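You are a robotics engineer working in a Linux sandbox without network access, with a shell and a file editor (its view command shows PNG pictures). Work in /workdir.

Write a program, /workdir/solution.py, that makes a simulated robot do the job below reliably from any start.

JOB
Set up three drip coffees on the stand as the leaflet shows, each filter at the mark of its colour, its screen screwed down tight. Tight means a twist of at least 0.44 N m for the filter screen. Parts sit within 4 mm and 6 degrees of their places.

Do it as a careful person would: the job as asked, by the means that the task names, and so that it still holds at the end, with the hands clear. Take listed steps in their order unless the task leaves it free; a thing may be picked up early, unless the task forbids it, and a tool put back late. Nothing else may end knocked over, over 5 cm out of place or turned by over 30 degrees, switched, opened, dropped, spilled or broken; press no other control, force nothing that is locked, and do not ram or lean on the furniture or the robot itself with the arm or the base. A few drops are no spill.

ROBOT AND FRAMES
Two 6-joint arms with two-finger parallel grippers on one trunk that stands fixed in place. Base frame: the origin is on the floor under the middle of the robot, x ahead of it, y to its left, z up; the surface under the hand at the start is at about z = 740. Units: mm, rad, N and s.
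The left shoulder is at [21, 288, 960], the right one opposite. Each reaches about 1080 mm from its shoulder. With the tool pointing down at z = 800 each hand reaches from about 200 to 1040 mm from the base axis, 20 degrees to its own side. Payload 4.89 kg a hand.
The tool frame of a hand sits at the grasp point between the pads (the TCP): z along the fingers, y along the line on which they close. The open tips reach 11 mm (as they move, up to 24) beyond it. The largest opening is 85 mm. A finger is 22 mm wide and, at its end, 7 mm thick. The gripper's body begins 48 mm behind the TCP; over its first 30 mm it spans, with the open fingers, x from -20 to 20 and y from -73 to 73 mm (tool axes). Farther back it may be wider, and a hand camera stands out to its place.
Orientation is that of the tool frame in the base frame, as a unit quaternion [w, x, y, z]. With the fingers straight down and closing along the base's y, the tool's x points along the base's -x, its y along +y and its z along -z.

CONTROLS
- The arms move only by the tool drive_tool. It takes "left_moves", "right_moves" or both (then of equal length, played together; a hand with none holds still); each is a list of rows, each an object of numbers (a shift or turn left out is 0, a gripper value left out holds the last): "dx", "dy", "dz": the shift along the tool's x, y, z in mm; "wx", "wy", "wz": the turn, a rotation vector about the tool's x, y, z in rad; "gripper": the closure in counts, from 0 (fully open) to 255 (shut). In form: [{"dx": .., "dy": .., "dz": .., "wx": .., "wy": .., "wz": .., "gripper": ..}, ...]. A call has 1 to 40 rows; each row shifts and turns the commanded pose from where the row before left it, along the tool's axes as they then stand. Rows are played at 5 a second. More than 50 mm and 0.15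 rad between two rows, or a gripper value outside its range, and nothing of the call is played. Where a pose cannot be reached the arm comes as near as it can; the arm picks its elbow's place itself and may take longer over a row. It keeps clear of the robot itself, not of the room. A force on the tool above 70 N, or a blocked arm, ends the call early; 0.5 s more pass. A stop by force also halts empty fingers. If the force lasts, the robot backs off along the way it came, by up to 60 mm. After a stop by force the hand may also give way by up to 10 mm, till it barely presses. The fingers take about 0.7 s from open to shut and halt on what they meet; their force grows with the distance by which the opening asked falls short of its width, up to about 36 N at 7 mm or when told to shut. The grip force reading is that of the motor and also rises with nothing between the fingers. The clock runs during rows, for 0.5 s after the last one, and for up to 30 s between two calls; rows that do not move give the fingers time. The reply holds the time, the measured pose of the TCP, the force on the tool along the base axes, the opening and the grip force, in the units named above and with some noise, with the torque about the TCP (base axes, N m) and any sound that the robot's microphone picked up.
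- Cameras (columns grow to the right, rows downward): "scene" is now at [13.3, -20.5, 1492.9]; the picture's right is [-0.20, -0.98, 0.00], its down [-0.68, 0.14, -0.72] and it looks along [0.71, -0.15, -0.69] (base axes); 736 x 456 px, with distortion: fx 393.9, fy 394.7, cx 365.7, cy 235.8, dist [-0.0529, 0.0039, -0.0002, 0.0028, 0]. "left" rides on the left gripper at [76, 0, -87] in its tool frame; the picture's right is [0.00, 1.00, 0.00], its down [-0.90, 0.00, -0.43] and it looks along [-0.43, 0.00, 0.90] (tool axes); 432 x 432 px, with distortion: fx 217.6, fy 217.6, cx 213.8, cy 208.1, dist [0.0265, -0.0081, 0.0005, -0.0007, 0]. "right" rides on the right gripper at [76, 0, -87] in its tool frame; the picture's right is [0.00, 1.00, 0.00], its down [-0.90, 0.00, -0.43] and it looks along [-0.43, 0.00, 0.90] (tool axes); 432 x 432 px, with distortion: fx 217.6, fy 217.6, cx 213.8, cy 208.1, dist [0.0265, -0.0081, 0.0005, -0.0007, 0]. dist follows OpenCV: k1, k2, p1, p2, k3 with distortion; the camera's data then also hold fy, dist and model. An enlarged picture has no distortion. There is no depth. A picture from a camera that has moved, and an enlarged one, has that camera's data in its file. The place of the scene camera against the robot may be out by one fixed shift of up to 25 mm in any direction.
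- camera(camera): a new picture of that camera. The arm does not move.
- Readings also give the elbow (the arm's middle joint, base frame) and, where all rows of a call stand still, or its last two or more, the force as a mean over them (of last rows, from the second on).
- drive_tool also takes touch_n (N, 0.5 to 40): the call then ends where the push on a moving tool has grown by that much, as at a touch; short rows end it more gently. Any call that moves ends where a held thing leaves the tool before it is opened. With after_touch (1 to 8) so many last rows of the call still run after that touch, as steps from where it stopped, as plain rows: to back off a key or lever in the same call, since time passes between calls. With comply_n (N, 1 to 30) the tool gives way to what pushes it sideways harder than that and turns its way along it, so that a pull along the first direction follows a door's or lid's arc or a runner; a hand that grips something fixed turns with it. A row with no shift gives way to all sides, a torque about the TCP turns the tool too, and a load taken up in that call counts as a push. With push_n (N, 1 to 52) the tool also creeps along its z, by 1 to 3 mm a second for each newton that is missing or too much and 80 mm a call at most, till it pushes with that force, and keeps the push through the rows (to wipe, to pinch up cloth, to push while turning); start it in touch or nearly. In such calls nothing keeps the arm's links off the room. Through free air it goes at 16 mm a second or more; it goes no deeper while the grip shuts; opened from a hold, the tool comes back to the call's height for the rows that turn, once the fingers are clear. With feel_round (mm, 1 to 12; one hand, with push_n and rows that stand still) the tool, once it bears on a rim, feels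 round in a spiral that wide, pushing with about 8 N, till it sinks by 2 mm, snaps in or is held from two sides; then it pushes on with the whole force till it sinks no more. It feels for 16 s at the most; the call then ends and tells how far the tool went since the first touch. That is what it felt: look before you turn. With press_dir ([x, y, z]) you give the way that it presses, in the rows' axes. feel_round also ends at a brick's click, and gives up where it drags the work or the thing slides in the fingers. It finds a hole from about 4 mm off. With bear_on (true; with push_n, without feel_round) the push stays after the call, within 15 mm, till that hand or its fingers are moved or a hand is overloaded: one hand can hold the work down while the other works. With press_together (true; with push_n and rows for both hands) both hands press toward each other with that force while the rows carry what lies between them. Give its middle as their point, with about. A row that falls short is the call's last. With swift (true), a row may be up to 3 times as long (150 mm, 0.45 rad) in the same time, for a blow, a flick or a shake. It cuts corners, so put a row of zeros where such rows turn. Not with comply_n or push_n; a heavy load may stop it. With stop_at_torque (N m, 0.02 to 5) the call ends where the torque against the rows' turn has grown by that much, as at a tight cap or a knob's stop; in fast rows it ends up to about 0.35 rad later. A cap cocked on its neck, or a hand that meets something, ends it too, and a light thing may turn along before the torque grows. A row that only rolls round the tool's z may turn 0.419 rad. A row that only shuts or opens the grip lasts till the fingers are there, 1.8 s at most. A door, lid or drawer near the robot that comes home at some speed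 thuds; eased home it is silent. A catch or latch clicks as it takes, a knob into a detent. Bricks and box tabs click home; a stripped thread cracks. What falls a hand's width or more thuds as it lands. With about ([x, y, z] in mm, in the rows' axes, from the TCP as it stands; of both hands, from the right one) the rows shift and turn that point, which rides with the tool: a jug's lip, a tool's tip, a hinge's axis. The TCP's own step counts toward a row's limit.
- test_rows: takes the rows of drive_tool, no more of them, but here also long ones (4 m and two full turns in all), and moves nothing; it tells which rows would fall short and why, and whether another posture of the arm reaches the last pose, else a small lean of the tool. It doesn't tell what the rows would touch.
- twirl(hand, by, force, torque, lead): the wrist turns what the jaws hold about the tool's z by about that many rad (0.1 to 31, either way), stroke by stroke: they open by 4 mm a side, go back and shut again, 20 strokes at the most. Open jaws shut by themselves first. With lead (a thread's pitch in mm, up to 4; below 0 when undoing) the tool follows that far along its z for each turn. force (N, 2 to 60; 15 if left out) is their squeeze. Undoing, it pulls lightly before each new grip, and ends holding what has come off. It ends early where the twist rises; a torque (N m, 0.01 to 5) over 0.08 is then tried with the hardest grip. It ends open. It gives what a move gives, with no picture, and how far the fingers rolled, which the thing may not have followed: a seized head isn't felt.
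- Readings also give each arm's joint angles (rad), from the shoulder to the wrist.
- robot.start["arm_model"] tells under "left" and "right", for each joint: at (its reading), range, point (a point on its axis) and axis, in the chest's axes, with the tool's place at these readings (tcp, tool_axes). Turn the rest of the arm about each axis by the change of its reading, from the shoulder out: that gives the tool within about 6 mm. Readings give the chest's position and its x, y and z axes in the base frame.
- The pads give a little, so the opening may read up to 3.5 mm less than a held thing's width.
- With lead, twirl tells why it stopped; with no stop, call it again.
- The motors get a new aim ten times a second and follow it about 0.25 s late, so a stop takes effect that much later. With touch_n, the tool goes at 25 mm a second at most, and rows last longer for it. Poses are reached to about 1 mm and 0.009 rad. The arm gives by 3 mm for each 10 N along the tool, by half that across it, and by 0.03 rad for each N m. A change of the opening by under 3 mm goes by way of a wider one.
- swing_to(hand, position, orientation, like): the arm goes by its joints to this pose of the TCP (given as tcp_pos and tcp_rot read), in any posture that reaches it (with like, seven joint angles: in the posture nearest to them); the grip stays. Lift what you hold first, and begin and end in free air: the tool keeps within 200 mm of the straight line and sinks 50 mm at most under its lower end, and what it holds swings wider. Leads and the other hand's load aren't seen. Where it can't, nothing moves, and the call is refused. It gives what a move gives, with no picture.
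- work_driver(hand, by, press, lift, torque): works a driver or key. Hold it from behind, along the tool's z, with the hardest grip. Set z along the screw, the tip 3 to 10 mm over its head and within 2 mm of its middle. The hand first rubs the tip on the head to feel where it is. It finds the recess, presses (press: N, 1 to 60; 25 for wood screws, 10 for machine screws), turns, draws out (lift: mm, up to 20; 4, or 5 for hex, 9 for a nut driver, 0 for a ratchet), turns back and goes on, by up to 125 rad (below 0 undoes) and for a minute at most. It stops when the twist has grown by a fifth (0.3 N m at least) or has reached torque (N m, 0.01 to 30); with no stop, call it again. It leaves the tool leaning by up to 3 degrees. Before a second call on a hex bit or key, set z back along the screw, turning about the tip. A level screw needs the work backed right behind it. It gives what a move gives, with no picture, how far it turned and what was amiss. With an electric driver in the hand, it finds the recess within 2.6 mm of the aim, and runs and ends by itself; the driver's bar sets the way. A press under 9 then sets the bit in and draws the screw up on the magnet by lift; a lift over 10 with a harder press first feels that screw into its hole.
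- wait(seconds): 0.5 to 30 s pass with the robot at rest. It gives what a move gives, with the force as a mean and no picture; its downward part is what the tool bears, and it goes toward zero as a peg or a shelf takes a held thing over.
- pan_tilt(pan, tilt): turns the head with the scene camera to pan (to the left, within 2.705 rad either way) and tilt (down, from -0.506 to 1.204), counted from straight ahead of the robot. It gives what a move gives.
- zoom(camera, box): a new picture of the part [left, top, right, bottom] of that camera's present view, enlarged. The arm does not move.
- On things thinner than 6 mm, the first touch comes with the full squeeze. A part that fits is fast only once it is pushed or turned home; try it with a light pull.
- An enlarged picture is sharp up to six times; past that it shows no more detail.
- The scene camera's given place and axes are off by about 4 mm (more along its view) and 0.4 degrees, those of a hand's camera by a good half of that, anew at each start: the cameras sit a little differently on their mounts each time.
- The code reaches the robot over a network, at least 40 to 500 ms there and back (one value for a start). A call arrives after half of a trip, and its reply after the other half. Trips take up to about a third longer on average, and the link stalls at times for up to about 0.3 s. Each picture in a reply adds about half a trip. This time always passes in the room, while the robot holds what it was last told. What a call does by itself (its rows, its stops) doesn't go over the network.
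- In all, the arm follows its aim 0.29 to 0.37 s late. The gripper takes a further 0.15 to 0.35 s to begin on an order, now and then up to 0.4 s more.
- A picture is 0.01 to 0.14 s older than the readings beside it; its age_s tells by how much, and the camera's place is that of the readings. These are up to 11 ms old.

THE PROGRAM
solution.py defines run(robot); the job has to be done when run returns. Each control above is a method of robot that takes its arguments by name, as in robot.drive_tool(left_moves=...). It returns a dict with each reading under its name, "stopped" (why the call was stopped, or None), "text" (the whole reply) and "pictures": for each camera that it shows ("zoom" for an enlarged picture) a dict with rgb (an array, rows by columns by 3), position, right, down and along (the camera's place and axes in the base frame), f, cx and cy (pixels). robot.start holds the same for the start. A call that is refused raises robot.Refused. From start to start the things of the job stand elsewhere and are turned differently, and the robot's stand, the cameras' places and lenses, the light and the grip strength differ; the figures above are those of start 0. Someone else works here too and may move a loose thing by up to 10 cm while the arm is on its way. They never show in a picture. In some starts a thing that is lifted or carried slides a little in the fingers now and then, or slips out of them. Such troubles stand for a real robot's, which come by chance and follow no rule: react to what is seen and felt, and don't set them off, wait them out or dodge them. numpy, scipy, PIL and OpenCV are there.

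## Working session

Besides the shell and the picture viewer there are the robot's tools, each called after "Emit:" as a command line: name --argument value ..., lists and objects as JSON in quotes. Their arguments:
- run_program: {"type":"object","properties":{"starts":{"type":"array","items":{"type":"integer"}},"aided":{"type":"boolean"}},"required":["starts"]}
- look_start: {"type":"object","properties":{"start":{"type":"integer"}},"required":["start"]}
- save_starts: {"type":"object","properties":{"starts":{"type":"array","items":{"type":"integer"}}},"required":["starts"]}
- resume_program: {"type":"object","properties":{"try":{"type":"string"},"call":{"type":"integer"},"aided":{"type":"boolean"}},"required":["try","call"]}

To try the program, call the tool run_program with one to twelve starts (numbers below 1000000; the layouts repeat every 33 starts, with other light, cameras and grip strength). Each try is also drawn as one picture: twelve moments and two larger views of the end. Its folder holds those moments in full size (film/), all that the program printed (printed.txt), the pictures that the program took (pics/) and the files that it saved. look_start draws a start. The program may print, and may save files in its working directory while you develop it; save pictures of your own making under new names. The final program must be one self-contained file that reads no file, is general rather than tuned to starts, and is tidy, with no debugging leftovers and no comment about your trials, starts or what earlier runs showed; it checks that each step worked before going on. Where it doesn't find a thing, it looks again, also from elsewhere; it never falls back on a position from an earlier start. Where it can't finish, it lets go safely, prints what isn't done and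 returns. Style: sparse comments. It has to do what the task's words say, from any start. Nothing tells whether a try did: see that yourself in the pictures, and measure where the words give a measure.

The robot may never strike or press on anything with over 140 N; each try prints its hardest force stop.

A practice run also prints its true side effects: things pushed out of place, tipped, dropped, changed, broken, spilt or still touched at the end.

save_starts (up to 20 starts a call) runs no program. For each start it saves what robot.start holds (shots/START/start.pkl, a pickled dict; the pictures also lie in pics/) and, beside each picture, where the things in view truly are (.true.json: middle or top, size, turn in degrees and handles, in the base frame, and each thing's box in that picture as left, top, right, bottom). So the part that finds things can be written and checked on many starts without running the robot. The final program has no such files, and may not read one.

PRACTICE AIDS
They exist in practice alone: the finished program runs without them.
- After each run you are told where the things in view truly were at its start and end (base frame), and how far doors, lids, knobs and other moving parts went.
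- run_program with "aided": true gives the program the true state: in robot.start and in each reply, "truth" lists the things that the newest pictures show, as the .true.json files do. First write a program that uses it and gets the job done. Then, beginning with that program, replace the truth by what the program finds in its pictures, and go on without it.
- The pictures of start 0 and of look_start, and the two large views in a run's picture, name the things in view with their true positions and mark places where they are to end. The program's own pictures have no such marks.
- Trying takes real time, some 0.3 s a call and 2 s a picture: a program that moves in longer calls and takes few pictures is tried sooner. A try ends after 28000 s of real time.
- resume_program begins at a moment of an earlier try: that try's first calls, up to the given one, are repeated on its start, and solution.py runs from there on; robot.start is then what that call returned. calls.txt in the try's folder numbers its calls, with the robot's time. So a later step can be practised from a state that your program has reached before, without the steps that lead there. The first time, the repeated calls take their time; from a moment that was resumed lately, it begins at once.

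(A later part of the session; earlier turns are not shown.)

```bash
cd /workdir && cat src/d_arm.py
```

```text
# ---------------------------------------------------------------- the arm and the room

SIDES = {'left': -1.0, 'right': 1.0}
ARM_BASE = np.array([60.0, -420.0, 960.0])
WRIST = 242.0
ROLL_LIMIT = np.radians(170)
CAMERA = np.array([76.0, 0.0, -87.0])
CAMERA_AXES = np.array([[0, -0.903, -0.43], [1, 0, 0], [0, -0.43, 0.903]])
PARKED = {'left': np.array([480.0, 450.0, 1000.0]), 'right': np.array([450.0, -580.0, 1000.0])}
ROOMY = 25.0
BACK = 65.0


def tool(heading, lean=0.0):
    """Fingers down with the camera toward the heading; lean tips the fingers that way and the camera up."""
    return spin(heading) @ turn(np.multiply.outer(lean, (0, -1.0, 0))) @ np.diag([1.0, -1.0, -1.0])


def tip_length(opening):
    return np.sqrt(57.5 ** 2 - (opening / 2 - 5.5) ** 2) - 33


@lru_cache(maxsize=None)
def hand_balls(opening):
    """The hand as balls (x, y, z, radius) in the tool frame."""
    y, tip = opening / 2, tip_length(opening)
    upper, lower = np.array([55 + opening / 12, -63.5 - 0.28 * opening]), np.array([y + 25.7, tip - 51])
    finger = [(8, y + 3.5, tip - back, 3.5) for back in (3, 14, 25, 35)] + [
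        (4, y + 10, tip - 11, 4), (4, y + 10, tip - 22, 4), (6, y + 15, tip - 38, 8),
        (12, y + 7.7, tip - 44.5, 7.5), (13, y / 2 + 10.5, tip / 2 - 61, 6.5),
        (9, *lower, 7), (9, *(lower + upper) / 2, 8), (9, *upper, 8)]
    body = [(0, 14, -84, 24), (0, -14, -84, 24), (0, 0, -108, 40), (0, 0, -145, 42), (0, 0, -190, 45),
            (82, 0, -100, 27), (55, 0, -118, 14)] + [(-38, side, z, 15) for side in (-8, 8) for z in (-78, -100)]
    return np.array([(i * x, j * y, z, r) for x, y, z, r in finger for i in (-1, 1) for j in (-1, 1)] + body)


def posture(side, position, rotation):
    """For tool poses: the reach to spare, the wrist's roll, and the arm as balls."""
    mirror = np.array([1, SIDES[side], 1])
    x, y, z = (rotation[..., i] * mirror for i in range(3))
    wrist = position * mirror - WRIST * z - ARM_BASE
    heading = np.arctan2(wrist[..., 1], wrist[..., 0]) - np.arcsin(134 / np.maximum(norm(wrist[..., :2]), 135))
    across = np.stack([-np.sin(heading), np.cos(heading), 0 * heading], -1)
    link = unit(np.cross(z, across))
    end = wrist - 100 * link - 134 * across
    span = norm(end)[..., None]
    along = (425 ** 2 - 392 ** 2 + span ** 2) / (2 * span)
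    elbow = along * unit(end) + np.sqrt(np.maximum(425 ** 2 - along ** 2, 0)) * np.cross(unit(end), across)
    centres = np.stack([wrist, wrist - 20 * z, wrist - 50 * link] + [end + d * across for d in (-10, 45, 100, 150)]
                       + [end + t * (elbow - end) + 7 * across for t in (0.15, 0.3, 0.45, 0.6, 0.8, 1)], -2)
    balls = np.concatenate([(centres + ARM_BASE) * mirror, np.full(centres.shape[:-1] + (1,), 47.0)], -1)
    spare = np.where(np.abs(dot(z, across)) < 0.945, 817 - span[..., 0], -1)
    return spare, np.arctan2(dot(link, y), -dot(link, x)), balls


def place_balls(balls, position, rotation):
    centres = position[..., None, :] + balls[:, :3] @ np.swapaxes(rotation, -1, -2)
    return np.concatenate([centres, np.broadcast_to(balls[:, 3:], centres.shape[:-1] + (1,))], -1)


def load_balls(shape, middle, axis):
    rings = [ring(r, z - shape.height / 2, 12) for r, low, high in shape.blocks for z in (low, high)]
    points = middle + np.concatenate(rings) @ swing(UP, axis).T
    return np.c_[points, np.zeros(len(points))]


def outside(points, pose, size):
    """How far points are outside a rectangle on the table."""
    return (np.abs((points[..., :2] - pose[:2]) @ spin(pose[5])[:2, :2]) - np.divide(size, 2)).max(-1)


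class Part:
    def __init__(self, shape, colour, pose, well=None):
        self.shape, self.colour, self.pose, self.well = shape, colour, pose, well

    @property
    def kind(self):
        return self.shape, self.colour

    @property
    def fallen(self):
        return norm(self.pose[3:]) > 0.55

    def overlaps(self, other):
        """Whether the two cannot both be where they are thought to be."""
        if {self.shape, other.shape} == {SCREEN, CUP} and other.well is not None:
            return False
        apart = self.pose[:3] - other.pose[:3]
        return (norm(apart[:2]) < 0.7 * (self.shape.radius + other.shape.radius)
                and abs(apart[2]) < 0.35 * (self.shape.height + other.shape.height))

    @property
    def resting(self):
        """Whether it stands on the table or a board."""
        return not self.fallen and self.pose[2] - self.shape.height / 2 < TABLE + 17

    def __str__(self):
        return f'{self.colour} {self.shape.name}' if self.shape in TINTED else self.shape.name


class Room:
    """What is known of the table and all on it."""

    def __init__(self):
        self.stand = self.leaflet = self.table = None
        self.boards, self.parts, self.marks = [], [], []
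        self.other_arm = np.zeros((0, 4))

    def loose(self):
        return [part for part in self.parts if part.well is None]

    def stack(self, well):
        return sorted((part for part in self.parts if part.well == well), key=lambda part: part.pose[2])

    def wells(self, stand=None):
        stand = self.stand if stand is None else stand
        return stand[..., None, :3] + WELLS @ np.swapaxes(spin(stand[..., 5]), -1, -2)

    def open_wells(self, part):
        """The wells on which this part comes next."""
        return [well for well in range(3)
                if len(self.stack(well)) == STEPS.index(part.shape) and part.colour in ('tint', self.marks[well])]

    def seat(self, shape, well):
        """The pose that a part is to have on its stack."""
        under = [self.wells()[well]] + [part.pose for part in self.stack(well)[:min(3, STEPS.index(shape))]]
        return pose_of(np.r_[under[-1][:2], SEATS[shape] + shape.height / 2])

    def move_stand(self, stand):
        for part in self.parts:
            if part.well is not None:
                part.pose[:3] = stand[:3] + spin(stand[5] - self.stand[5]) @ (part.pose[:3] - self.stand[:3])
        self.stand = stand

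    @contextmanager
    def minding(self, balls):
        """Meanwhile the other arm is in the way too."""
        self.other_arm = balls[balls[:, 3] > 5]
        yield
        self.other_arm = balls[:0]

    def off_stand(self, points):
        return outside(points, self.stand, (270, 110))

    def area(self, spacing, centre, radius):
        """Points of the table round a centre, but for those under the leaflet."""
        points = self.table[:2] + grid(np.arange(15, 640, spacing), np.arange(-585, 586, spacing))
        return points[(norm(points - centre) < radius) & (self.off_leaflet(points) > 15)]

    def supports(self, spacing, centre, radius):
        """Points on which a fallen part may lie: on the table, on the stand, and on or in a stack."""
        area = self.area(spacing, centre, radius)
        points = [np.c_[area, TABLE + np.where(self.off_stand(area) > 0, 5, 20)]]
        for well, place in enumerate(self.wells()):
            for top in self.stack(well)[:4][-2:]:
                heights = top.pose[2] + top.shape.height * np.array([[-0.15], [0.15], [0.5]])
                points.append(combine(area[norm(area - place[:2]) < 30], heights))
        return np.concatenate(points)

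    def off_leaflet(self, points):
        return outside(points, self.leaflet + np.r_[spin(self.leaflet[5]) @ (300, 0, 0), 0, 0, 0], (600, 420))

    def solids(self, skip, flat_things):
        """(middle, axes, half sizes, is round, weight). Low flat things are known well: a gap to them counts more."""
        def box(pose, middle, size, weight=1.0, pitch=0.0):
            axes = spin(pose[5])
            return pose[:3] + axes @ middle, axes @ turn((0, pitch, 0)), np.array(size) / 2, False, weight

        # The wall to the left, the shelf in its corner, and the furniture behind the robot.
        yield box(self.table, (550, 1150, 400), (800, 1000, 2400))
        yield box(self.table, (650, 600, 620), (320, 320, 760))
        yield box(self.table, (-1290, 0, 400), (1000, 4000, 2400))
        yield box(self.leaflet, (110, 0, 112), (80, 426, 305), pitch=np.radians(30))
        if flat_things:
            yield box(self.table, (0, 0, -100), (3000, 3000, 200), 3.0)
            yield box(self.stand, (0, 0, 0), (270, 110, 24), 2.0)
        for board in self.boards:
            yield box(board, (0, 0, 0), (250, 330, 8), 1.0 + 2 * flat_things)
            for y in (-162, 162):
                yield box(board, (0, y, 2), (250, 8, 12), 1.0 + flat_things)
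        for part in self.parts:
            if part not in skip:
                axes = swing(UP, axis_of(part.pose))
                for r, low, high in part.shape.blocks:
                    yield (part.pose[:3] + axes[:, 2] * (low + high - part.shape.height) / 2, axes,
                           np.array([r, r, (high - low) / 2]), True, 1.0)

    def clearance(self, balls, skip=(), flat_things=True):
        """The least gap between each set of balls and the things of the room, up to ROOMY."""
        x, y, z, radius = flat = np.ascontiguousarray(balls.reshape(-1, 4).T, np.float32)
        gap = np.full(len(x), ROOMY, np.float32)
        for middle, axes, half, is_round, weight in self.solids(skip, flat_things):
            (cx, cy, cz), (ex, ey, ez) = middle.tolist(), (np.abs(axes) @ half + ROOMY).tolist()
            near = np.flatnonzero((np.abs(y - cy) < ey + radius) & (np.abs(z - cz) < ez + radius)
                                  & (np.abs(x - cx) < ex + radius))
            if len(near):
                local = np.abs((flat[:3, near].T - middle) @ axes)
                if is_round:
                    local[:, 0], local[:, 1] = norm(local[:, :2]), 0
                over = local - half
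                distance = norm(np.maximum(over, 0)) + np.minimum(over.max(1), 0)
                gap[near] = np.minimum(gap[near], weight * (distance - radius[near]))
        for bx, by, bz, size in self.other_arm.tolist():
            gap = np.minimum(gap, np.sqrt((x - bx) ** 2 + (y - by) ** 2 + (z - bz) ** 2) - radius - size)
        return gap.reshape(balls.shape[:-1]).min(-1)

    def judge(self, side, position, rotation, balls, skip=()):
        """For tool poses: the reach to spare, the wrist's roll and the clearance of hand and arm."""
        spare, roll, arm = posture(side, position, rotation)
        spare = np.where(np.abs(roll) < ROLL_LIMIT, spare, -1)
        gap, able = np.full(spare.shape, -ROOMY), spare > 0
        if able.any():
            hand = place_balls(balls, position[able], rotation[able])
            gap[able] = self.clearance(np.concatenate([hand, arm[able]], -2), skip)
        return spare, roll, gap

    def route(self, side, start, goal, balls, skip=()):
        """Tool poses from start to goal that rise clear of everything on the way, or None."""
        (p0, r0), (p1, r1) = start, goal
        x, y, z, w = Rotation.from_matrix(r1 @ r0.T).as_quat(canonical=True)
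        twist = 2 * np.arctan2(z, w)
        rest = turn_vector(spin(-twist) @ r1 @ r0.T)
        floor = 12 + max([TABLE + 30] + [part.pose[2] + part.shape.height / 2 + 6
                                         for part in self.loose() if part not in skip])
        low = max(p[2] - (place_balls(balls, p, r) @ (0, 0, 1, -1)).min() for p, r in (start, goal))
        lowest = floor + low if norm(p1[:2] - p0[:2]) > 90 else 0
        base = ARM_BASE * (1, SIDES[side], 1)
        best = None
        for pull, rise in sorted(grid([0, 50, 130, 260], [0, 25, 60, 110, 180]).tolist(), key=sum):
            corners = [np.r_[p[:2] + pull * unit((base - p)[:2]), max(p[2], lowest) + rise] for p in (p0, p1)]
            for angle in (twist, twist - np.copysign(2 * np.pi, twist)):
                steps = int(max(norm(corners[1] - corners[0]) / 40, (abs(angle) + norm(rest)) / 0.14)) + 1
                up, down = (int(np.ceil(norm(a - b) / 30)) for a, b in zip(corners, (p0, p1)))
                positions = np.concatenate([np.linspace(p0, corners[0], up, endpoint=False),
                                            np.linspace(*corners, steps, endpoint=False),
                                            np.linspace(corners[1], p1, down + 1)])
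                t = np.clip((np.arange(len(positions)) - up) / steps, 0, 1)
                rotations = spin(t * angle) @ turn(np.outer(t, rest)) @ r0
                spare, roll, _ = posture(side, positions, rotations)
                if (spare[1:].min() < 2 or np.abs(np.diff(roll)).max() > 1
                        or np.abs(roll[1:]).max() > max(ROLL_LIMIT, abs(roll[0]))):
                    continue
                fine = [np.concatenate([a, (a[1:] + a[:-1]) / 2]) for a in (positions, rotations)]
                gap = self.clearance(arm_balls(side, *fine, balls), skip)
                wanted = np.minimum(gap[0] + 0.3 * norm(fine[0] - p0), gap[len(t) - 1] + 0.3 * norm(fine[0] - p1))
                short = (np.minimum(wanted - 2, 16) - gap).max()
                if short <= 0:
                    return positions, rotations
                if gap.min() >= min(6, gap[0], gap[len(t) - 1]) and (best is None or short < best[0]):
                    best = short, (positions, rotations)


def arm_balls(side, position, rotation, balls):
    return np.concatenate([place_balls(balls, position, rotation), posture(side, position, rotation)[2]], -2)


class Camera:
    def __init__(self, robot, name):
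        self.robot, self.name, self.lens, self.mount = robot, name, robot.start['pictures'][name], np.zeros(6)
        self.size = np.array(self.lens['rgb'].shape[1::-1])

    def enlarge(self, slopes, width):
        """An enlarged picture round a direction; both are given as slopes from the camera's axis."""
        half = np.clip(self.lens['f'] * width / self.size.min(), 1 / 12, 1 / 2) * self.size
        bent = slopes * (1 + self.lens['dist'][0] * min(slopes @ slopes, 1))
        centre = np.clip((self.lens['cx'], self.lens['cy']) + self.lens['f'] * bent, half, self.size - half)
        reply = self.robot.zoom(camera=self.name, box=[int(v) for v in np.r_[centre - half, centre + half]])
        return Picture(reply['pictures']['zoom'], self.mount)

    def picture(self, point, radius):
        """An enlarged picture of all within a radius of the point."""
        eye, axes = self.place()
        ray = (point - eye) @ axes
        depth = max(ray[2], 50)
        return self.enlarge(ray[:2] / depth, radius * norm(ray) / depth ** 2)

    def close_up(self, shape, pose, margin=12):
        return self.picture(pose[:3], np.hypot(shape.radius, shape.height / 2) + margin)


class Head(Camera):
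    def __init__(self, robot):
        super().__init__(robot, 'scene')
        self.pictures = []

    def place(self):
        return self.pictures[0].eye, self.pictures[0].axes

    def overview(self):
        """The whole table, then its thirds."""
        self.robot.pan_tilt(pan=0.0, tilt=0.72)
        self.pictures = [self.enlarge(np.array(slopes), width) for slopes, width in (
            ((0.07, -0.04), 0.452), ((-0.26, 0), 0.217), ((0.08, 0), 0.217), ((0.42, 0), 0.217))]
        return self.pictures

    def correct(self, shift):
        """Takes note that the camera is so far from where it is said to be."""
        self.mount[:3] += shift @ self.place()[1]
        for picture in self.pictures:
            picture.remount(self.mount)


class Hand(Camera):
    def __init__(self, robot, side, readings):
        super().__init__(robot, side)
        self.side, self.readings = side, readings
        self.span, self.part, self.grip, self.held = 85.0, None, None, None

    def read(self, name):
        return self.readings[f'{self.side}_{name}']

    @property
    def position(self):
        return np.array(self.read('tcp_pos'), float)

    @property
    def rotation(self):
        return Rotation.from_quat(np.roll(self.read('tcp_rot'), -1)).as_matrix()

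    def place(self):
        return self.position + self.rotation @ CAMERA, self.rotation @ CAMERA_AXES

    def balls(self):
        own = hand_balls(self.span)
        return np.concatenate([own, load_balls(self.part.shape, *self.held)]) if self.part else own

    def drive(self, rows, **options):
        """Plays rows; gives the reason if they were stopped."""
        for first in range(0, len(rows), 40):
            self.readings.update(self.robot.drive_tool(**{self.side + '_moves': rows[first:first + 40]}, **options))
            if self.readings['stopped']:
                break
        return self.readings['stopped']

    def follow(self, positions, rotations, **options):
        shifts = apply(rotations[:-1].transpose(0, 2, 1), np.diff(positions, axis=0))
        turns = turn_vector(rotations[:-1].transpose(0, 2, 1) @ rotations[1:])
        rows = [dict(zip(('dx', 'dy', 'dz', 'wx', 'wy', 'wz'), row)) for row in np.c_[shifts, turns].tolist()]
        return self.drive(rows + [{'dz': 0.0}] * (not options), **options)

    def move(self, position, rotation=None, step=25.0, **options):
        start = self.rotation
        change = np.zeros(3) if rotation is None else turn_vector(rotation @ start.T)
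        count = int(max(norm(position - self.position) / step, norm(change) / 0.12)) + 2
        return self.follow(np.linspace(self.position, position, count),
                           turn(np.linspace(0 * change, change, count)) @ start, **options)

    def glide(self, position, rotation=None, step=25.0):
        if self.move(position, rotation, step):
            raise Trouble(f'the {self.side} hand was stopped')

    def feel(self, position, force=4.0, step=3.5):
        """Goes slowly toward a position; tells whether it touched something."""
        return bool(self.move(position, step=step, touch_n=force))

    def back_off(self):
        self.glide(self.position - BACK * self.rotation[:, 2], step=18)

    def aim(self, point, target):
        """Brings a point of the tool frame right over a target; the last bit goes by the wrist, which is finer."""
        for _ in range(5):
            position, rotation = self.position, self.rotation
            miss = (target - position - rotation @ point) * (1, 1, 0)
            if norm(miss) < 0.35:
                return
            if norm(miss) > 1.4:
                self.glide(position + miss)
                continue
            lever = rotation @ (point + (0, 0, WRIST))
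            tilted = turn(np.cross(lever, miss - UP * (miss @ lever) / lever[2]) / (lever @ lever)) @ rotation
            self.glide(position + WRIST * (tilted - rotation)[:, 2], tilted)

    def push(self):
        """How hard the fingertips press."""
        return -(self.read('ft_force') @ self.rotation[:, 2])

    def ease(self):
        for _ in range(6):
            if self.push() > 2.5:
                self.drive([{'dz': -0.17 * self.push()}] * 2 + [{'dz': 0.0}])

    def open(self, span):
        if span != self.span or self.part:
            self.drive([{'gripper': int(np.clip(3 * (85.3 - span), 0, 255)) if span < 85 else 0}])
        self.span, self.part = span, None

    def close(self, width):
        """Shuts the fingers; tells whether they hold something that wide."""
        self.drive([{'gripper': 255}])
        self.span = width
        return self.holds()

    def holds(self):
        return -4.5 < self.read('opening') - self.span < 2.5

    def check_hold(self):
        if not self.holds():
            raise Trouble(f'the {self.part} slipped out')
```

```bash
cd /workdir && cat src/e_plan.py
```

```text
# ---------------------------------------------------------------- planning

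LEANS = np.radians([0, 10, 20, 30, 38, 45, 52, 58])
HEADINGS = np.radians(np.arange(0, 360, 15))
NEVER = 1e3


class Grip:
    """How a part lies in the fingers. lean is the tool's against the part, poise the tool's when it is set down."""
    # Width where it is held, opening to take it, height of the fingertips over its foot.
    USUAL = {GLASS: (56, 74, 42), SAUCER: (80, 85, 6), CUP: (56, 74, 25), SCREEN: (16, 36, 30.5), LID: (18, 38, 24)}
    # For a fallen part: width and height of its broadest hold, and the tilt from which it drops back on its foot.
    BROAD = {GLASS: (54, 40, 0.25), SAUCER: (80, 13, 0.8), CUP: (56, 25, 0.45), SCREEN: (46.5, 1, 0.6),
             LID: (59, 7, 0.7)}

    def __init__(self, shape, lean, broad):
        self.shape, self.lean, self.broad, self.axis = shape, lean, broad, tool(0, lean)[2]
        self.poise = np.clip(lean, -0.6, LEANS[-1])
        self.cost = 5 * abs(self.poise)
        if broad:
            self.width, height, most = self.BROAD[shape]
            self.opening, self.approach = min(85, self.width + 18), 35
            self.middle = (0, 0, tip_length(self.width) - 7) + (shape.height / 2 - height) * self.axis
            left = abs(lean - self.poise) / most
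            self.cost += 8 * left ** 2 if left < 1 else 40
        else:
            self.width, self.opening, tips = self.USUAL[shape]
            self.approach = min(BACK, (shape.height - tips + 5) / np.cos(lean))
            x = -9 * min(1, lean / 0.8)
            rise = shape.height / 2 - tips - (x + 11) * np.sin(lean)
            self.middle = (x, 0, tip_length(self.width)) + rise * self.axis
        self.load = load_balls(shape, self.middle, self.axis)
        self.balls = np.r_[hand_balls(self.width), self.load]
        self.lookout = 30 * UP if broad else self.view_past()

    def view_past(self):
        """From where the part is set down to where the camera sees its seat past it, for heading 0."""
        def bearing(points):
            return np.arctan2(CAMERA[0] - points[:, 0], points[:, 2] - CAMERA[2])

        seat = ring(31, (27 if self.shape is SCREEN else 8) - self.shape.height / 2, 12)
        for back in range(0, 200, 5):
            shift = np.array([-back, 0, self.shape.height + 22])
            if bearing(self.middle + (seat - shift) @ tool(0, self.lean)).max() < bearing(self.load).min():
                break
        return shift

    def taking(self, pose, heading):
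        rotation = turn(pose[3:]) @ tool(heading, self.lean)
        return pose[:3] - rotation @ self.middle, rotation

    def setting(self, pose, heading):
        """The tool's pose at which the part, or else a fingertip, comes down on the foot of the given pose."""
        rotation = tool(heading, self.poise)
        front = self.balls[self.balls[:, 2] > -10] if self.broad else self.load
        position = pose[:3] - rotation @ self.middle
        position[..., 2] = pose[2] - self.shape.height / 2 - (front @ np.r_[tool(0, self.poise)[2], -1]).min()
        return position, rotation


@lru_cache(maxsize=None)
def grips(shape, broad):
    return [Grip(shape, lean, broad) for lean in (np.radians(np.arange(-138, 139, 8)) if broad else LEANS)]


def strain(spare, roll, gap):
    cost = 40 / (np.maximum(gap, 0) + 1) + 30 / (np.maximum(spare, 0) + 2) + 2 * ramp(np.abs(roll), 2.5, 3)
    return np.where((gap < 2.5) | (spare < 3), NEVER, cost)


def grip_costs(room, side, choices, pose, skip, setting):
    """Cost and wrist roll, by grip and heading, of taking a part at a pose or of setting it down there."""
    stops, rotations = [], []
    for grip in choices:
        position, rotation = (grip.setting if setting else grip.taking)(pose, HEADINGS)
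        above = spin(HEADINGS) @ grip.lookout if setting else 30 * UP
        stops.append([position + 3 * UP * (setting and grip.broad), position - BACK / 2 * rotation[..., 2],
                      position - BACK * rotation[..., 2], position + (42 if setting else 15) * UP, position + above])
        rotations.append([rotation] * 5)
    opening = min(grip.opening, grip.width + 10) if setting else grip.opening
    spare, roll, gap = room.judge(side, np.swapaxes(stops, 0, 1), np.swapaxes(rotations, 0, 1),
                                  hand_balls(opening), skip)
    spare[1:] += 15 * (spare[1:] > 3)
    return strain(spare.min(0), roll[0], gap.min(0)), roll[0]


def transfers(choices, take, give):
    """(cost, grip, heading to take, heading to give) of the best ways from one pose to another."""
    (take_cost, take_roll), (give_cost, give_roll) = take, give
    rolled = np.abs(take_roll[:, :, None] - give_roll[:, None])
    own, lean = np.array([(grip.cost, abs(grip.poise)) for grip in choices]).T[..., None, None]
    cost = (take_cost[:, :, None] + give_cost[:, None] + own + rolled * (0.2 + lean)
            + NEVER * ((lean > 0.3) & (rolled > 2.6)))
    best = zip(*np.unravel_index(np.argsort(cost, axis=None)[:8], cost.shape))
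    return [(cost[i, j, k], choices[i], HEADINGS[j], HEADINGS[k]) for i, j, k in best if cost[i, j, k] < NEVER]


def free_spots(room, part, near):
    """Poses of a part on flat, free places of the table and boards, the handiest first."""
    places = room.table[:3] + grid(np.arange(70, 380, 25), np.arange(-500, 501, 25), [0])
    radius, flat = part.shape.radius, np.ones(len(places), bool)
    for board in room.boards:
        off_board = outside(places, board, (250, 330))
        flat &= np.abs(off_board + 4) > radius + 14
        places[off_board < 0, 2] = TABLE + 8
    gap = np.min([norm(places[:, :2] - other.pose[:2]) - other.shape.radius for other in room.parts]
                 + [room.off_stand(places), room.off_leaflet(places)], 0) - radius
    cost = norm(places[:, :2] - near) - 4 * np.minimum(gap, 60)
    poses, usable = pose_of(places + UP * part.shape.height / 2), flat & (gap > 22)
    return [group[0] for group in peaks(poses[usable], -cost[usable], 70, 10)]


HOLD_HEIGHT = SEATS[CUP] + 33
HOLD_SHORT = 9.0
KNOB_HEIGHT = SEATS[SCREEN] + 28.5 + tip_length(16)
DISC_HEIGHT = SEATS[SCREEN] - THREAD + 2 + tip_length(16)


def longest_run(flags):
    edges = np.flatnonzero(np.diff(np.r_[0, flags, 0])).reshape(-1, 2)
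    return edges[np.argmax(np.diff(edges))] if len(edges) else (0, 0)


def upright_reach(side, places):
    """The reach to spare of an upright hand above screens at these places."""
    places = places * (1, 1, 0) + UP * (KNOB_HEIGHT + 20)
    return posture(side, places, np.broadcast_to(tool(0), places.shape + (3,)))[0]


def holder_poses(centre, stand_turn, backs=(0,)):
    """Poses from which a hand may hold a cup from the side, with its camera below."""
    headings = stand_turn + np.radians(np.arange(0, 360, 6))
    rotations = np.concatenate([tool(headings, np.radians(lean)) for lean in (-70, -76, -82)])
    return np.r_[centre, HOLD_HEIGHT] - np.multiply.outer(np.add(backs, HOLD_SHORT), rotations[..., 2]), rotations


def screwing_plan(room, well, skip=()):
    """(cost, turning side, holding side, holder's pose, headings of a stroke, heading to tighten from) or None."""
    cup = room.stack(well)[2]
    skip, plans = [*skip, *room.stack(well)[2:]], []
    for turner, holder in (('left', 'right'), ('right', 'left')):
        reach = upright_reach(turner, cup.pose[:3])
        if reach < 3:
            continue
        toward = ARM_BASE * (1, SIDES[turner], 1) - cup.pose[:3]
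        headings = np.arctan2(toward[1], toward[0]) + np.radians(np.arange(180, -181, -10))
        places = np.array([[np.r_[cup.pose[:2], z]] * len(headings)
                           for z in (DISC_HEIGHT, KNOB_HEIGHT - THREAD, KNOB_HEIGHT + 20)])
        stops, rotations = holder_poses(cup.pose[:2], room.stand[5], (0, 20, 40, BACK))
        spare, roll, gap = room.judge(holder, stops, np.array([rotations] * 4), hand_balls(70), skip)
        costs = strain(spare.min(0), roll[0], gap.min(0))
        for i in np.argsort(costs)[:min(8, np.sum(costs < NEVER))]:
            with room.minding(arm_balls(holder, stops[0, i], rotations[i], hand_balls(56))):
                spare, _, gap = room.judge(turner, places, np.array([tool(headings)] * 3), hand_balls(20), skip)
            first, last = longest_run((spare.min(0) > 0) & (gap[1:].min(0) > 8))
            deep_gap, k = max(((min(gap[0, k:k + 9].min(), 15), k) for k in range(first, last - 8)), default=(0, 0))
            if deep_gap > 2:
                cost = costs[i] + 40 / (deep_gap + 1) + 60 / (reach + 2) + 40 / (last - first)
                plans.append((cost, turner, holder, (stops[0, i], rotations[i]), headings[[first, last - 1]],
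                              headings[k]))
    return min(plans, key=lambda plan: plan[0], default=None)


def workable(room, stand, limit):
    """Whether, with the stand at this pose, there will be room and reach to screw down all three screens."""
    built = copy(room)
    built.stand = stand
    built.parts = [Part(shape, 'tint', pose_of(np.r_[place[:2], SEATS[shape] + shape.height / 2]), well)
                   for well, place in enumerate(built.wells()) for shape in STEPS[:4]]
    plans = (screwing_plan(built, well) for well in np.argsort(-built.wells()[:, 0]))
    return all(plan and plan[0] < limit for plan in plans)


def stand_move(room, limit, skip=()):
    """The nearest workable pose of the stand to which the way is free, or None."""
    moves = grid(np.arange(-140, 21, 10), np.arange(-100, 101, 10), [0], [0], [0], np.radians(np.arange(-63, 64, 9)))
    moves = moves[np.max([upright_reach(side, room.wells(room.stand + moves)) for side in SIDES], 0).min(-1) > 11]
    rim = np.concatenate([join(line_edges(rectangle(0, 0, 270, 110, z), 12))[0] for z in (-6, 12)])

    def sides(stand):
        return place_balls(np.c_[rim, np.zeros(len(rim))], stand[..., :3], spin(stand[..., 5]))

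    size = np.c_[norm(moves[:, :2]) / 47, np.abs(moves[:, 5]) / 0.49]
    overhang = room.table[0] - sides(room.stand + moves)[..., 0].min(-1)
    order = np.argsort(norm(size) + (size.max(1) > 1) + np.maximum(overhang + 5, 0) / 12)
    least = min(8, room.clearance(sides(room.stand), skip, False) - 1)
    for move in moves[order[overhang[order] < 30]]:
        way = room.stand + np.outer((0.25, 0.5, 0.75, 1), move)
        if room.clearance(sides(way), skip, False).min() > least and workable(room, way[-1], limit):
            return way[-1]
    return None
```

```bash
cd /workdir && sed -n 1,340p src/f_job.py
```

```text
# ---------------------------------------------------------------- the job

SURE = 0.42
CERTAIN = 0.56
PUSH = 62.0
TIGHT, AMPLY_TIGHT = 0.47, 0.56


class Job:
    def __init__(self, robot):
        self.room, self.head = Room(), Head(robot)
        readings = dict(robot.start)
        self.hands = {side: Hand(robot, side, readings) for side in SIDES}
        self.twists, self.phantoms = {}, []
        self.begun, self.stand_moves, self.setbacks = False, 0, 0

    # ---- getting about

    def travel(self, hand, position, rotation, skip=(), alone=True):
        other = next(other for other in self.hands.values() if other is not hand)
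        if alone:
            self.park(other)
        with self.room.minding(arm_balls(other.side, other.position, other.rotation, other.balls())):
            path = self.room.route(hand.side, (hand.position, hand.rotation), (position, rotation), hand.balls(), skip)
        if path is None:
            raise NoWay(f'no free way for the {hand.side} hand')
        if hand.follow(*path):
            raise Trouble(f'the {hand.side} hand was stopped on its way')
        if norm(hand.position - position) > 4 or norm(turn_vector(rotation @ hand.rotation.T)) > 0.02:
            hand.glide(position, rotation)
        if norm(hand.position - position) > 8:
            raise Trouble(f'the {hand.side} hand did not get there')

    def park(self, hand):
        place = PARKED[hand.side]
        if norm(hand.position - place) < 15:
            return
        if self.room.table is None:
            return hand.glide(place, tool(np.pi), 40)
        try:
            self.travel(hand, place, tool(np.pi), alone=False)
        except NoWay:
            hand.glide(hand.position + 60 * UP - 30 * hand.rotation[:, 2])
            self.travel(hand, place, tool(np.pi), alone=False)

    def viewpoint(self, hand, point, distance, roll=None):
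        """(cost, position, rotation) of the best pose from which a hand's camera looks at a point."""
        rotations = np.concatenate([tool(HEADINGS, lean) for lean in LEANS[:6]])
        positions = point - rotations @ (CAMERA + distance * CAMERA_AXES[:, 2])
        spare, rolls, gap = self.room.judge(hand.side, positions, rotations, hand.balls())
        costs = strain(spare, rolls, gap - 15) + 6 * np.repeat(LEANS[:6], len(HEADINGS))
        best = np.argmin(costs if roll is None else costs + 8 * np.abs(rolls - roll))
        return costs[best], positions[best], rotations[best]

    def go_and_look(self, point, distance):
        """Brings the handier hand's camera to look at a point; gives that hand, or None."""
        views = {hand: self.viewpoint(hand, point, distance) for hand in self.hands.values()}
        for hand, (cost, position, rotation) in sorted(views.items(), key=lambda item: item[1][0]):
            if cost < NEVER:
                with suppress(NoWay):
                    self.travel(hand, position, rotation)
                    return hand
        return None

    # ---- seeing

    def survey(self):
        """Finds the stand, the furniture and the loose parts with the head camera."""
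        for hand in self.hands.values():
            self.park(hand)
        room, (wide, *thirds) = self.room, self.head.overview()
        xs, ys, height = np.arange(560, 1100, 8), np.arange(-700, 500, 8), TABLE + 12
        for picture in thirds[1], thirds[0], thirds[2]:
            score, stand = find_rigid(picture, STAND, xs, ys[picture.shows(grid([830], ys, [height]), 30)], height,
                                      np.arange(0, 360, 5), 6.0, FLAT + (0, 0, 15 * (room.stand is None), 0, 0, 0))
            if score > SURE:
                break
        if room.stand is None:
            if score < SURE:
                raise Trouble('the stand is not to be seen')
            self.head.correct((height - stand[2]) * UP)
            room.stand = np.r_[stand[:2], height, stand[3:]]
            self.read_marks(picture)
            room.table = find_rigid(wide, TABLE_TOP, np.arange(500, 760, 6), np.arange(-350, 150, 6), TABLE,
                                    np.arange(-6, 7, 1.5), 6.0)[1]
        elif score > SURE and norm(room.wells(stand) - room.wells()).max() > 8:
            room.move_stand(stand)
        room.leaflet = find_rigid(wide, LEAFLET, np.arange(850, 1250, 10), np.arange(-500, 300, 10), TABLE,
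                                  np.arange(-42, 43, 3), 8.0)[1]
        boards = [find_rigid(wide, BOARD, xs, room.table[1] + side * np.arange(80, 480, 8), TABLE + 4,
                             np.arange(-45, 46, 3), 7.0) for side in (1, -1)]
        room.boards = [pose for score, pose in boards if score > 0.3]
        self.note_parts(thirds, room.table[:2] + (340, 0), 800)
        if self.begun:
            self.hunt(self.head, thirds, room.table[:2] + (340, 0), 800)

    def read_marks(self, picture):
        stand = self.room.stand
        u, v = np.int32(picture.project(stand[:3] + np.array(MARKS) @ spin(stand[5]).T) + 0.5).T
        shares = picture.paints[:len(COLOURS), v, u].mean(1).T
        self.room.marks = [COLOURS[i] for i in linear_sum_assignment(-shares)[1]]

    def missing(self):
        """(shape, colour) of each part that has no known place."""
        wanted = [(shape, colour if shape in TINTED else 'tint') for shape in STEPS for colour in COLOURS]
        for part in self.room.parts + [hand.part for hand in self.hands.values() if hand.part]:
            wanted.remove(part.kind)
        return wanted

    def note_parts(self, pictures, centre, radius):
        """Looks for parts that stand round a point of the table, and brings their places up to date."""
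        room = self.room
        area = room.area(4, centre, radius)
        area = area[room.off_stand(area) > 5]
        near = [part for part in room.loose() if part.resting and norm(part.pose[:2] - centre) < radius + 110]
        new = [] if self.begun else self.missing()
        wanted = [part.kind for part in near] + new
        sights = [(score, Part(*kind, pose)) for picture in pictures for kind in dict.fromkeys(wanted)
                  for score, pose in find_parts(picture, *kind, area) if score > SURE]
        seen, others = [], [part for part in room.parts if part not in near]
        for _, part in sorted(sights, key=lambda sight: -sight[0]):
            if part.kind in wanted and not any(part.overlaps(other) for other in seen + others):
                wanted.remove(part.kind)
                seen.append(part)
        for kind in dict.fromkeys(part.kind for part in seen):
            known, found = ([part for part in parts if part.kind == kind] for parts in (near, seen))
            cost = np.array([[min(norm(part.pose[:2] - other.pose[:2]), 300) for other in known]
                             + [130] * new.count(kind) for part in found])
            for i, j in zip(*linear_sum_assignment(cost)):
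                if j >= len(known):
                    room.parts.append(found[i])
                elif cost[i, j] < 130:
                    known[j].pose = found[i].pose

    def locate(self, camera, kind, pose):
        """(score, pose) of a part that lies any way up near a pose, from a closer look."""
        picture = camera.close_up(kind[0], pose, 30)
        return best_of(find_fallen(picture, *kind, self.room.supports(4, pose[:2], 36), 1, 10))

    def hunt(self, camera, pictures, centre, radius):
        """Looks for missing parts that may lie any way up, also on the stand."""
        room = self.room
        supports = room.supports(6, centre, radius)
        for kind in self.missing():
            def rate(score, pose):
                known = pose is None or any(Part(*kind, pose).overlaps(other) for other in room.parts)
                return -1 if known else score - 0.15 * sum(norm(pose[:3] - spot) < 25 for spot in self.phantoms)

            leads = [lead for picture in pictures for lead in find_fallen(picture, *kind, supports, 12, 2)]
            leads = [lead for lead in sorted(leads, key=lambda lead: -rate(*lead))[:5] if rate(*lead) > 0.2]
            score, pose = best_of((rate(*sight), sight[1]) for sight in
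                                  (self.locate(camera, kind, pose) for _, pose in leads))
            if score > SURE:
                room.parts.append(Part(*kind, pose))
                self.adopt(room.parts[-1])

    def adopt(self, part):
        """A part that has come down right on its seat counts as set."""
        for well in self.room.open_wells(part):
            seat = self.room.seat(part.shape, well)
            if norm(part.pose[:3] - seat[:3]) < 14 and norm(part.pose[3:]) < 0.3:
                part.pose, part.well = seat, well

    def search(self):
        """Looks over the table with the hand cameras for parts that the head does not see."""
        room = self.room
        for point in [room.stand[:3], *(room.table[:3] + grid([150, 430], [-420, -140, 140, 420], [20]))]:
            hand = self.go_and_look(point, 340) if self.missing() else None
            if hand:
                pictures = [hand.picture(point, 230)]
                self.note_parts(pictures, point[:2], 230)
                if self.begun:
                    self.hunt(hand, pictures, point[:2], 230)

    def calibrate(self):
        """Each hand looks at the stand from several sides; that also shows how far off the head camera is."""
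        room, stands = self.room, []
        for hand in self.hands.values():
            pictures = []
            for roll, distance in ((0, 330), (1.3, 230), (2.6, 330), (-1.5, 260)):
                cost, position, rotation = self.viewpoint(hand, room.stand[:3], distance, roll)
                if cost < NEVER:
                    with suppress(NoWay):
                        self.travel(hand, position, rotation)
                        pictures.append(hand.picture(room.stand[:3], 165))
            hand.mount, stand = calibrate(pictures, room.stand)
            stands.append(stand)
        stand = np.r_[np.mean(stands, 0)[:5], stands[0][5]]
        shift = stand[:3] - room.stand[:3]
        self.head.correct(shift)
        room.stand = stand
        for pose in [room.table, room.leaflet] + room.boards + [part.pose for part in room.parts]:
            pose[:3] += shift

    def confirm(self, hand, part):
        """Measures a loose part from close by, and forgets it if it is not there."""
        score, pose = refine(hand.close_up(part.shape, part.pose), part, part.pose, LOOSE)
        if score < CERTAIN:
            score, pose = best_of([(score, pose), self.locate(hand, part.kind, part.pose)])
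        if score < SURE:
            self.room.parts.remove(part)
            self.phantoms.append(part.pose[:3])
            raise Trouble(f'the {part} is not where it was')
        part.pose = pose

    def verify(self, hand, part, seat, leeway):
        """Makes sure that a part of a stack stands level on its seat; otherwise it counts as loose or missing."""
        picture = hand.close_up(part.shape, seat)
        level, upright = refine(picture, part, seat, STANDING)
        free, pose = refine(picture, part, seat, LOOSE)
        if level > max(0.25, free - 0.12) and norm(upright[:2] - seat[:2]) < leeway:
            part.pose = pose_of(np.r_[upright[:2], seat[2]])
            return
        stack = self.room.stack(part.well)
        for other in stack[stack.index(part):]:
            self.room.parts.remove(other)
        if len(self.room.stack(part.well)) < 4:
            self.twists.pop(part.well, None)
        if free > SURE:
            self.room.parts.append(Part(*part.kind, pose))
        raise Trouble(f'the {part} does not sit right')

    def sight_stand(self, hand, x, reach, colour='tint'):
        """Measures the stand by the piece of it that is near a place along its length."""
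        stand = self.room.stand
        picture = hand.picture(stand[:3] + spin(stand[5]) @ (x, 0, 12), reach + 25)
        near = np.arange(-12, 13, 3)
        poses = stand + grid(near, near, [0], [0], [0], [-0.04, 0, 0.04])
        score, pose = picture.best_fit(STAND.piece(x, reach), poses, stand, SHIFTED, colour)
        if score < 0.3:
            raise Trouble('the stand is not where it was')
        self.room.move_stand(pose)

    # ---- taking and setting down

    def pick(self, hand, part, grip, heading):
        """Takes a part and lifts it. Gives False if a closer look calls for another plan."""
        room = self.room
        planned, rotation = grip.taking(part.pose, heading)
        hand.open(grip.opening)
        self.travel(hand, planned - BACK * rotation[:, 2], rotation)
        if part.resting:
            self.note_parts([hand.picture(part.pose[:3], 170)], part.pose[:2], 150)
        if norm(grip.taking(part.pose, heading)[0] - planned) > 30:
            return False
        self.confirm(hand, part)
        position, rotation = grip.taking(part.pose, heading)
        stops = position - np.outer((0, BACK / 2, BACK), rotation[:, 2])
        spare, _, gap = room.judge(hand.side, stops, np.array([rotation] * 3), hand_balls(grip.opening), [part])
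        if spare.min() < 2 or gap.min() < 2 or norm(stops[-1] - hand.position) > 45:
            return False
        above = position - grip.approach * rotation[:, 2]
        hand.glide(above, rotation)
        if grip.opening - grip.width < 10:
            hand.aim(np.zeros(3), above)
        if hand.feel(hand.position + (position - above), 4) or not hand.close(grip.width):
            hand.open(grip.opening)
            hand.back_off()
            raise Trouble(f'the fingers missed the {part}')
        room.parts.remove(part)
        middle = (part.pose[:3] - hand.position) @ hand.rotation
        hand.part, hand.grip = part, grip
        hand.held = middle * (1, 0, 1), unit(axis_of(part.pose) @ hand.rotation * (1, 0, 1))
        hand.glide(hand.position + 30 * UP, step=12)
        hand.check_hold()
        return True

    def inspect(self, hand):
        """Sees how the part sits in the fingers."""
        position, rotation = hand.position, hand.rotation
        expected = pose_of(position + rotation @ hand.held[0], rotation @ hand.held[1])
        score, pose = refine(hand.close_up(hand.part.shape, expected), hand.part, expected, HELD)
        if score > 0.35:
            hand.held = (pose[:3] - position) @ rotation, axis_of(pose) @ rotation

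    def lower(self, hand, target, rim, leeway):
        """Brings the held part's foot level down on a target, past a rim so high above it; tells if it got there."""
        self.inspect(hand)
        middle, axis = hand.held
        foot, rotation = middle - hand.part.shape.height / 2 * axis, swing(hand.rotation @ axis, UP) @ hand.rotation

        def height():
            return (hand.position + hand.rotation @ foot - target)[2]

        start = target + (rim + 3) * UP - rotation @ foot
        hand.glide(start, rotation, 12)
        hand.aim(foot, target)
        touched = rim > 8 and hand.feel(hand.position + (8.5 - height()) * UP)
        if not touched:
            hand.aim(foot, target)
            touched = hand.feel(hand.position - (height() + leeway + 3) * UP, 3, step=1.6)
        hand.check_hold()
        if touched and height() < leeway:
            return True
        hand.glide(start + 10 * UP, step=12)
        return False

    def place(self, hand, heading, goal, well=None):
        """Sets the held part down at a pose: on a well's stack, or on a free spot."""
        room, part, grip = self.room, hand.part, hand.grip
        position, rotation = grip.setting(goal, heading)
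        self.travel(hand, position + spin(heading) @ grip.lookout, rotation)
        stack = [] if well is None else room.stack(well)
        if well is None:
            self.note_parts([hand.picture(goal[:3], 150)], goal[:2], 130)
            if any(norm(other.pose[:2] - goal[:2]) < other.shape.radius + part.shape.radius + 10
                   for other in room.parts):
                raise Trouble('the free spot is taken')
        elif stack:
            self.verify(hand, stack[:3][-1], stack[:3][-1].pose, 9)
        else:
            self.sight_stand(hand, WELLS[well, 0], 70, room.marks[well])
        goal = goal if well is None else room.seat(part.shape, well)
        target = goal[:3] - part.shape.height / 2 * UP
        tops = [under.pose[2] + under.shape.height / 2 for under in stack]
        rim = 3 if well is None else max(tops + [TABLE + 24]) - target[2]
        self.travel(hand, grip.setting(goal, heading)[0] + (rim + 15) * UP, rotation)
        if grip.broad:
            hand.feel(hand.position - 30 * UP, 3)
        elif not any(self.lower(hand, target + nudge, rim, 9 if well is None else 1.8)
                     for nudge in np.r_[np.zeros((2, 3)), ring(1.0, 0, 4)]):
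            raise Trouble(f'the {part} does not go home')
        part.pose, part.well = goal.copy(), well
        room.parts.append(part)
        hand.open(min(85, hand.span + 10))
        hand.back_off()
        if well is None:
            self.confirm(hand, part)
        elif part.shape is not SCREEN:
            self.verify(hand, part, goal, 3.5)

    def carry(self, part, plans, goal, well=None):
        """Follows the first of the (cost, side, grip, heading, heading) plans that has a free way."""
        first = self.setbacks // 2 * 3 % len(plans)
        for _, side, grip, take, give in plans[first:] + plans[:first]:
            (p0, r0), (p1, r1) = grip.taking(part.pose, take), grip.setting(goal, give)
            if self.room.route(side, (p0 + 30 * UP, r0), (p1 + spin(give) @ grip.lookout, r1), grip.balls, [part]):
                try:
```

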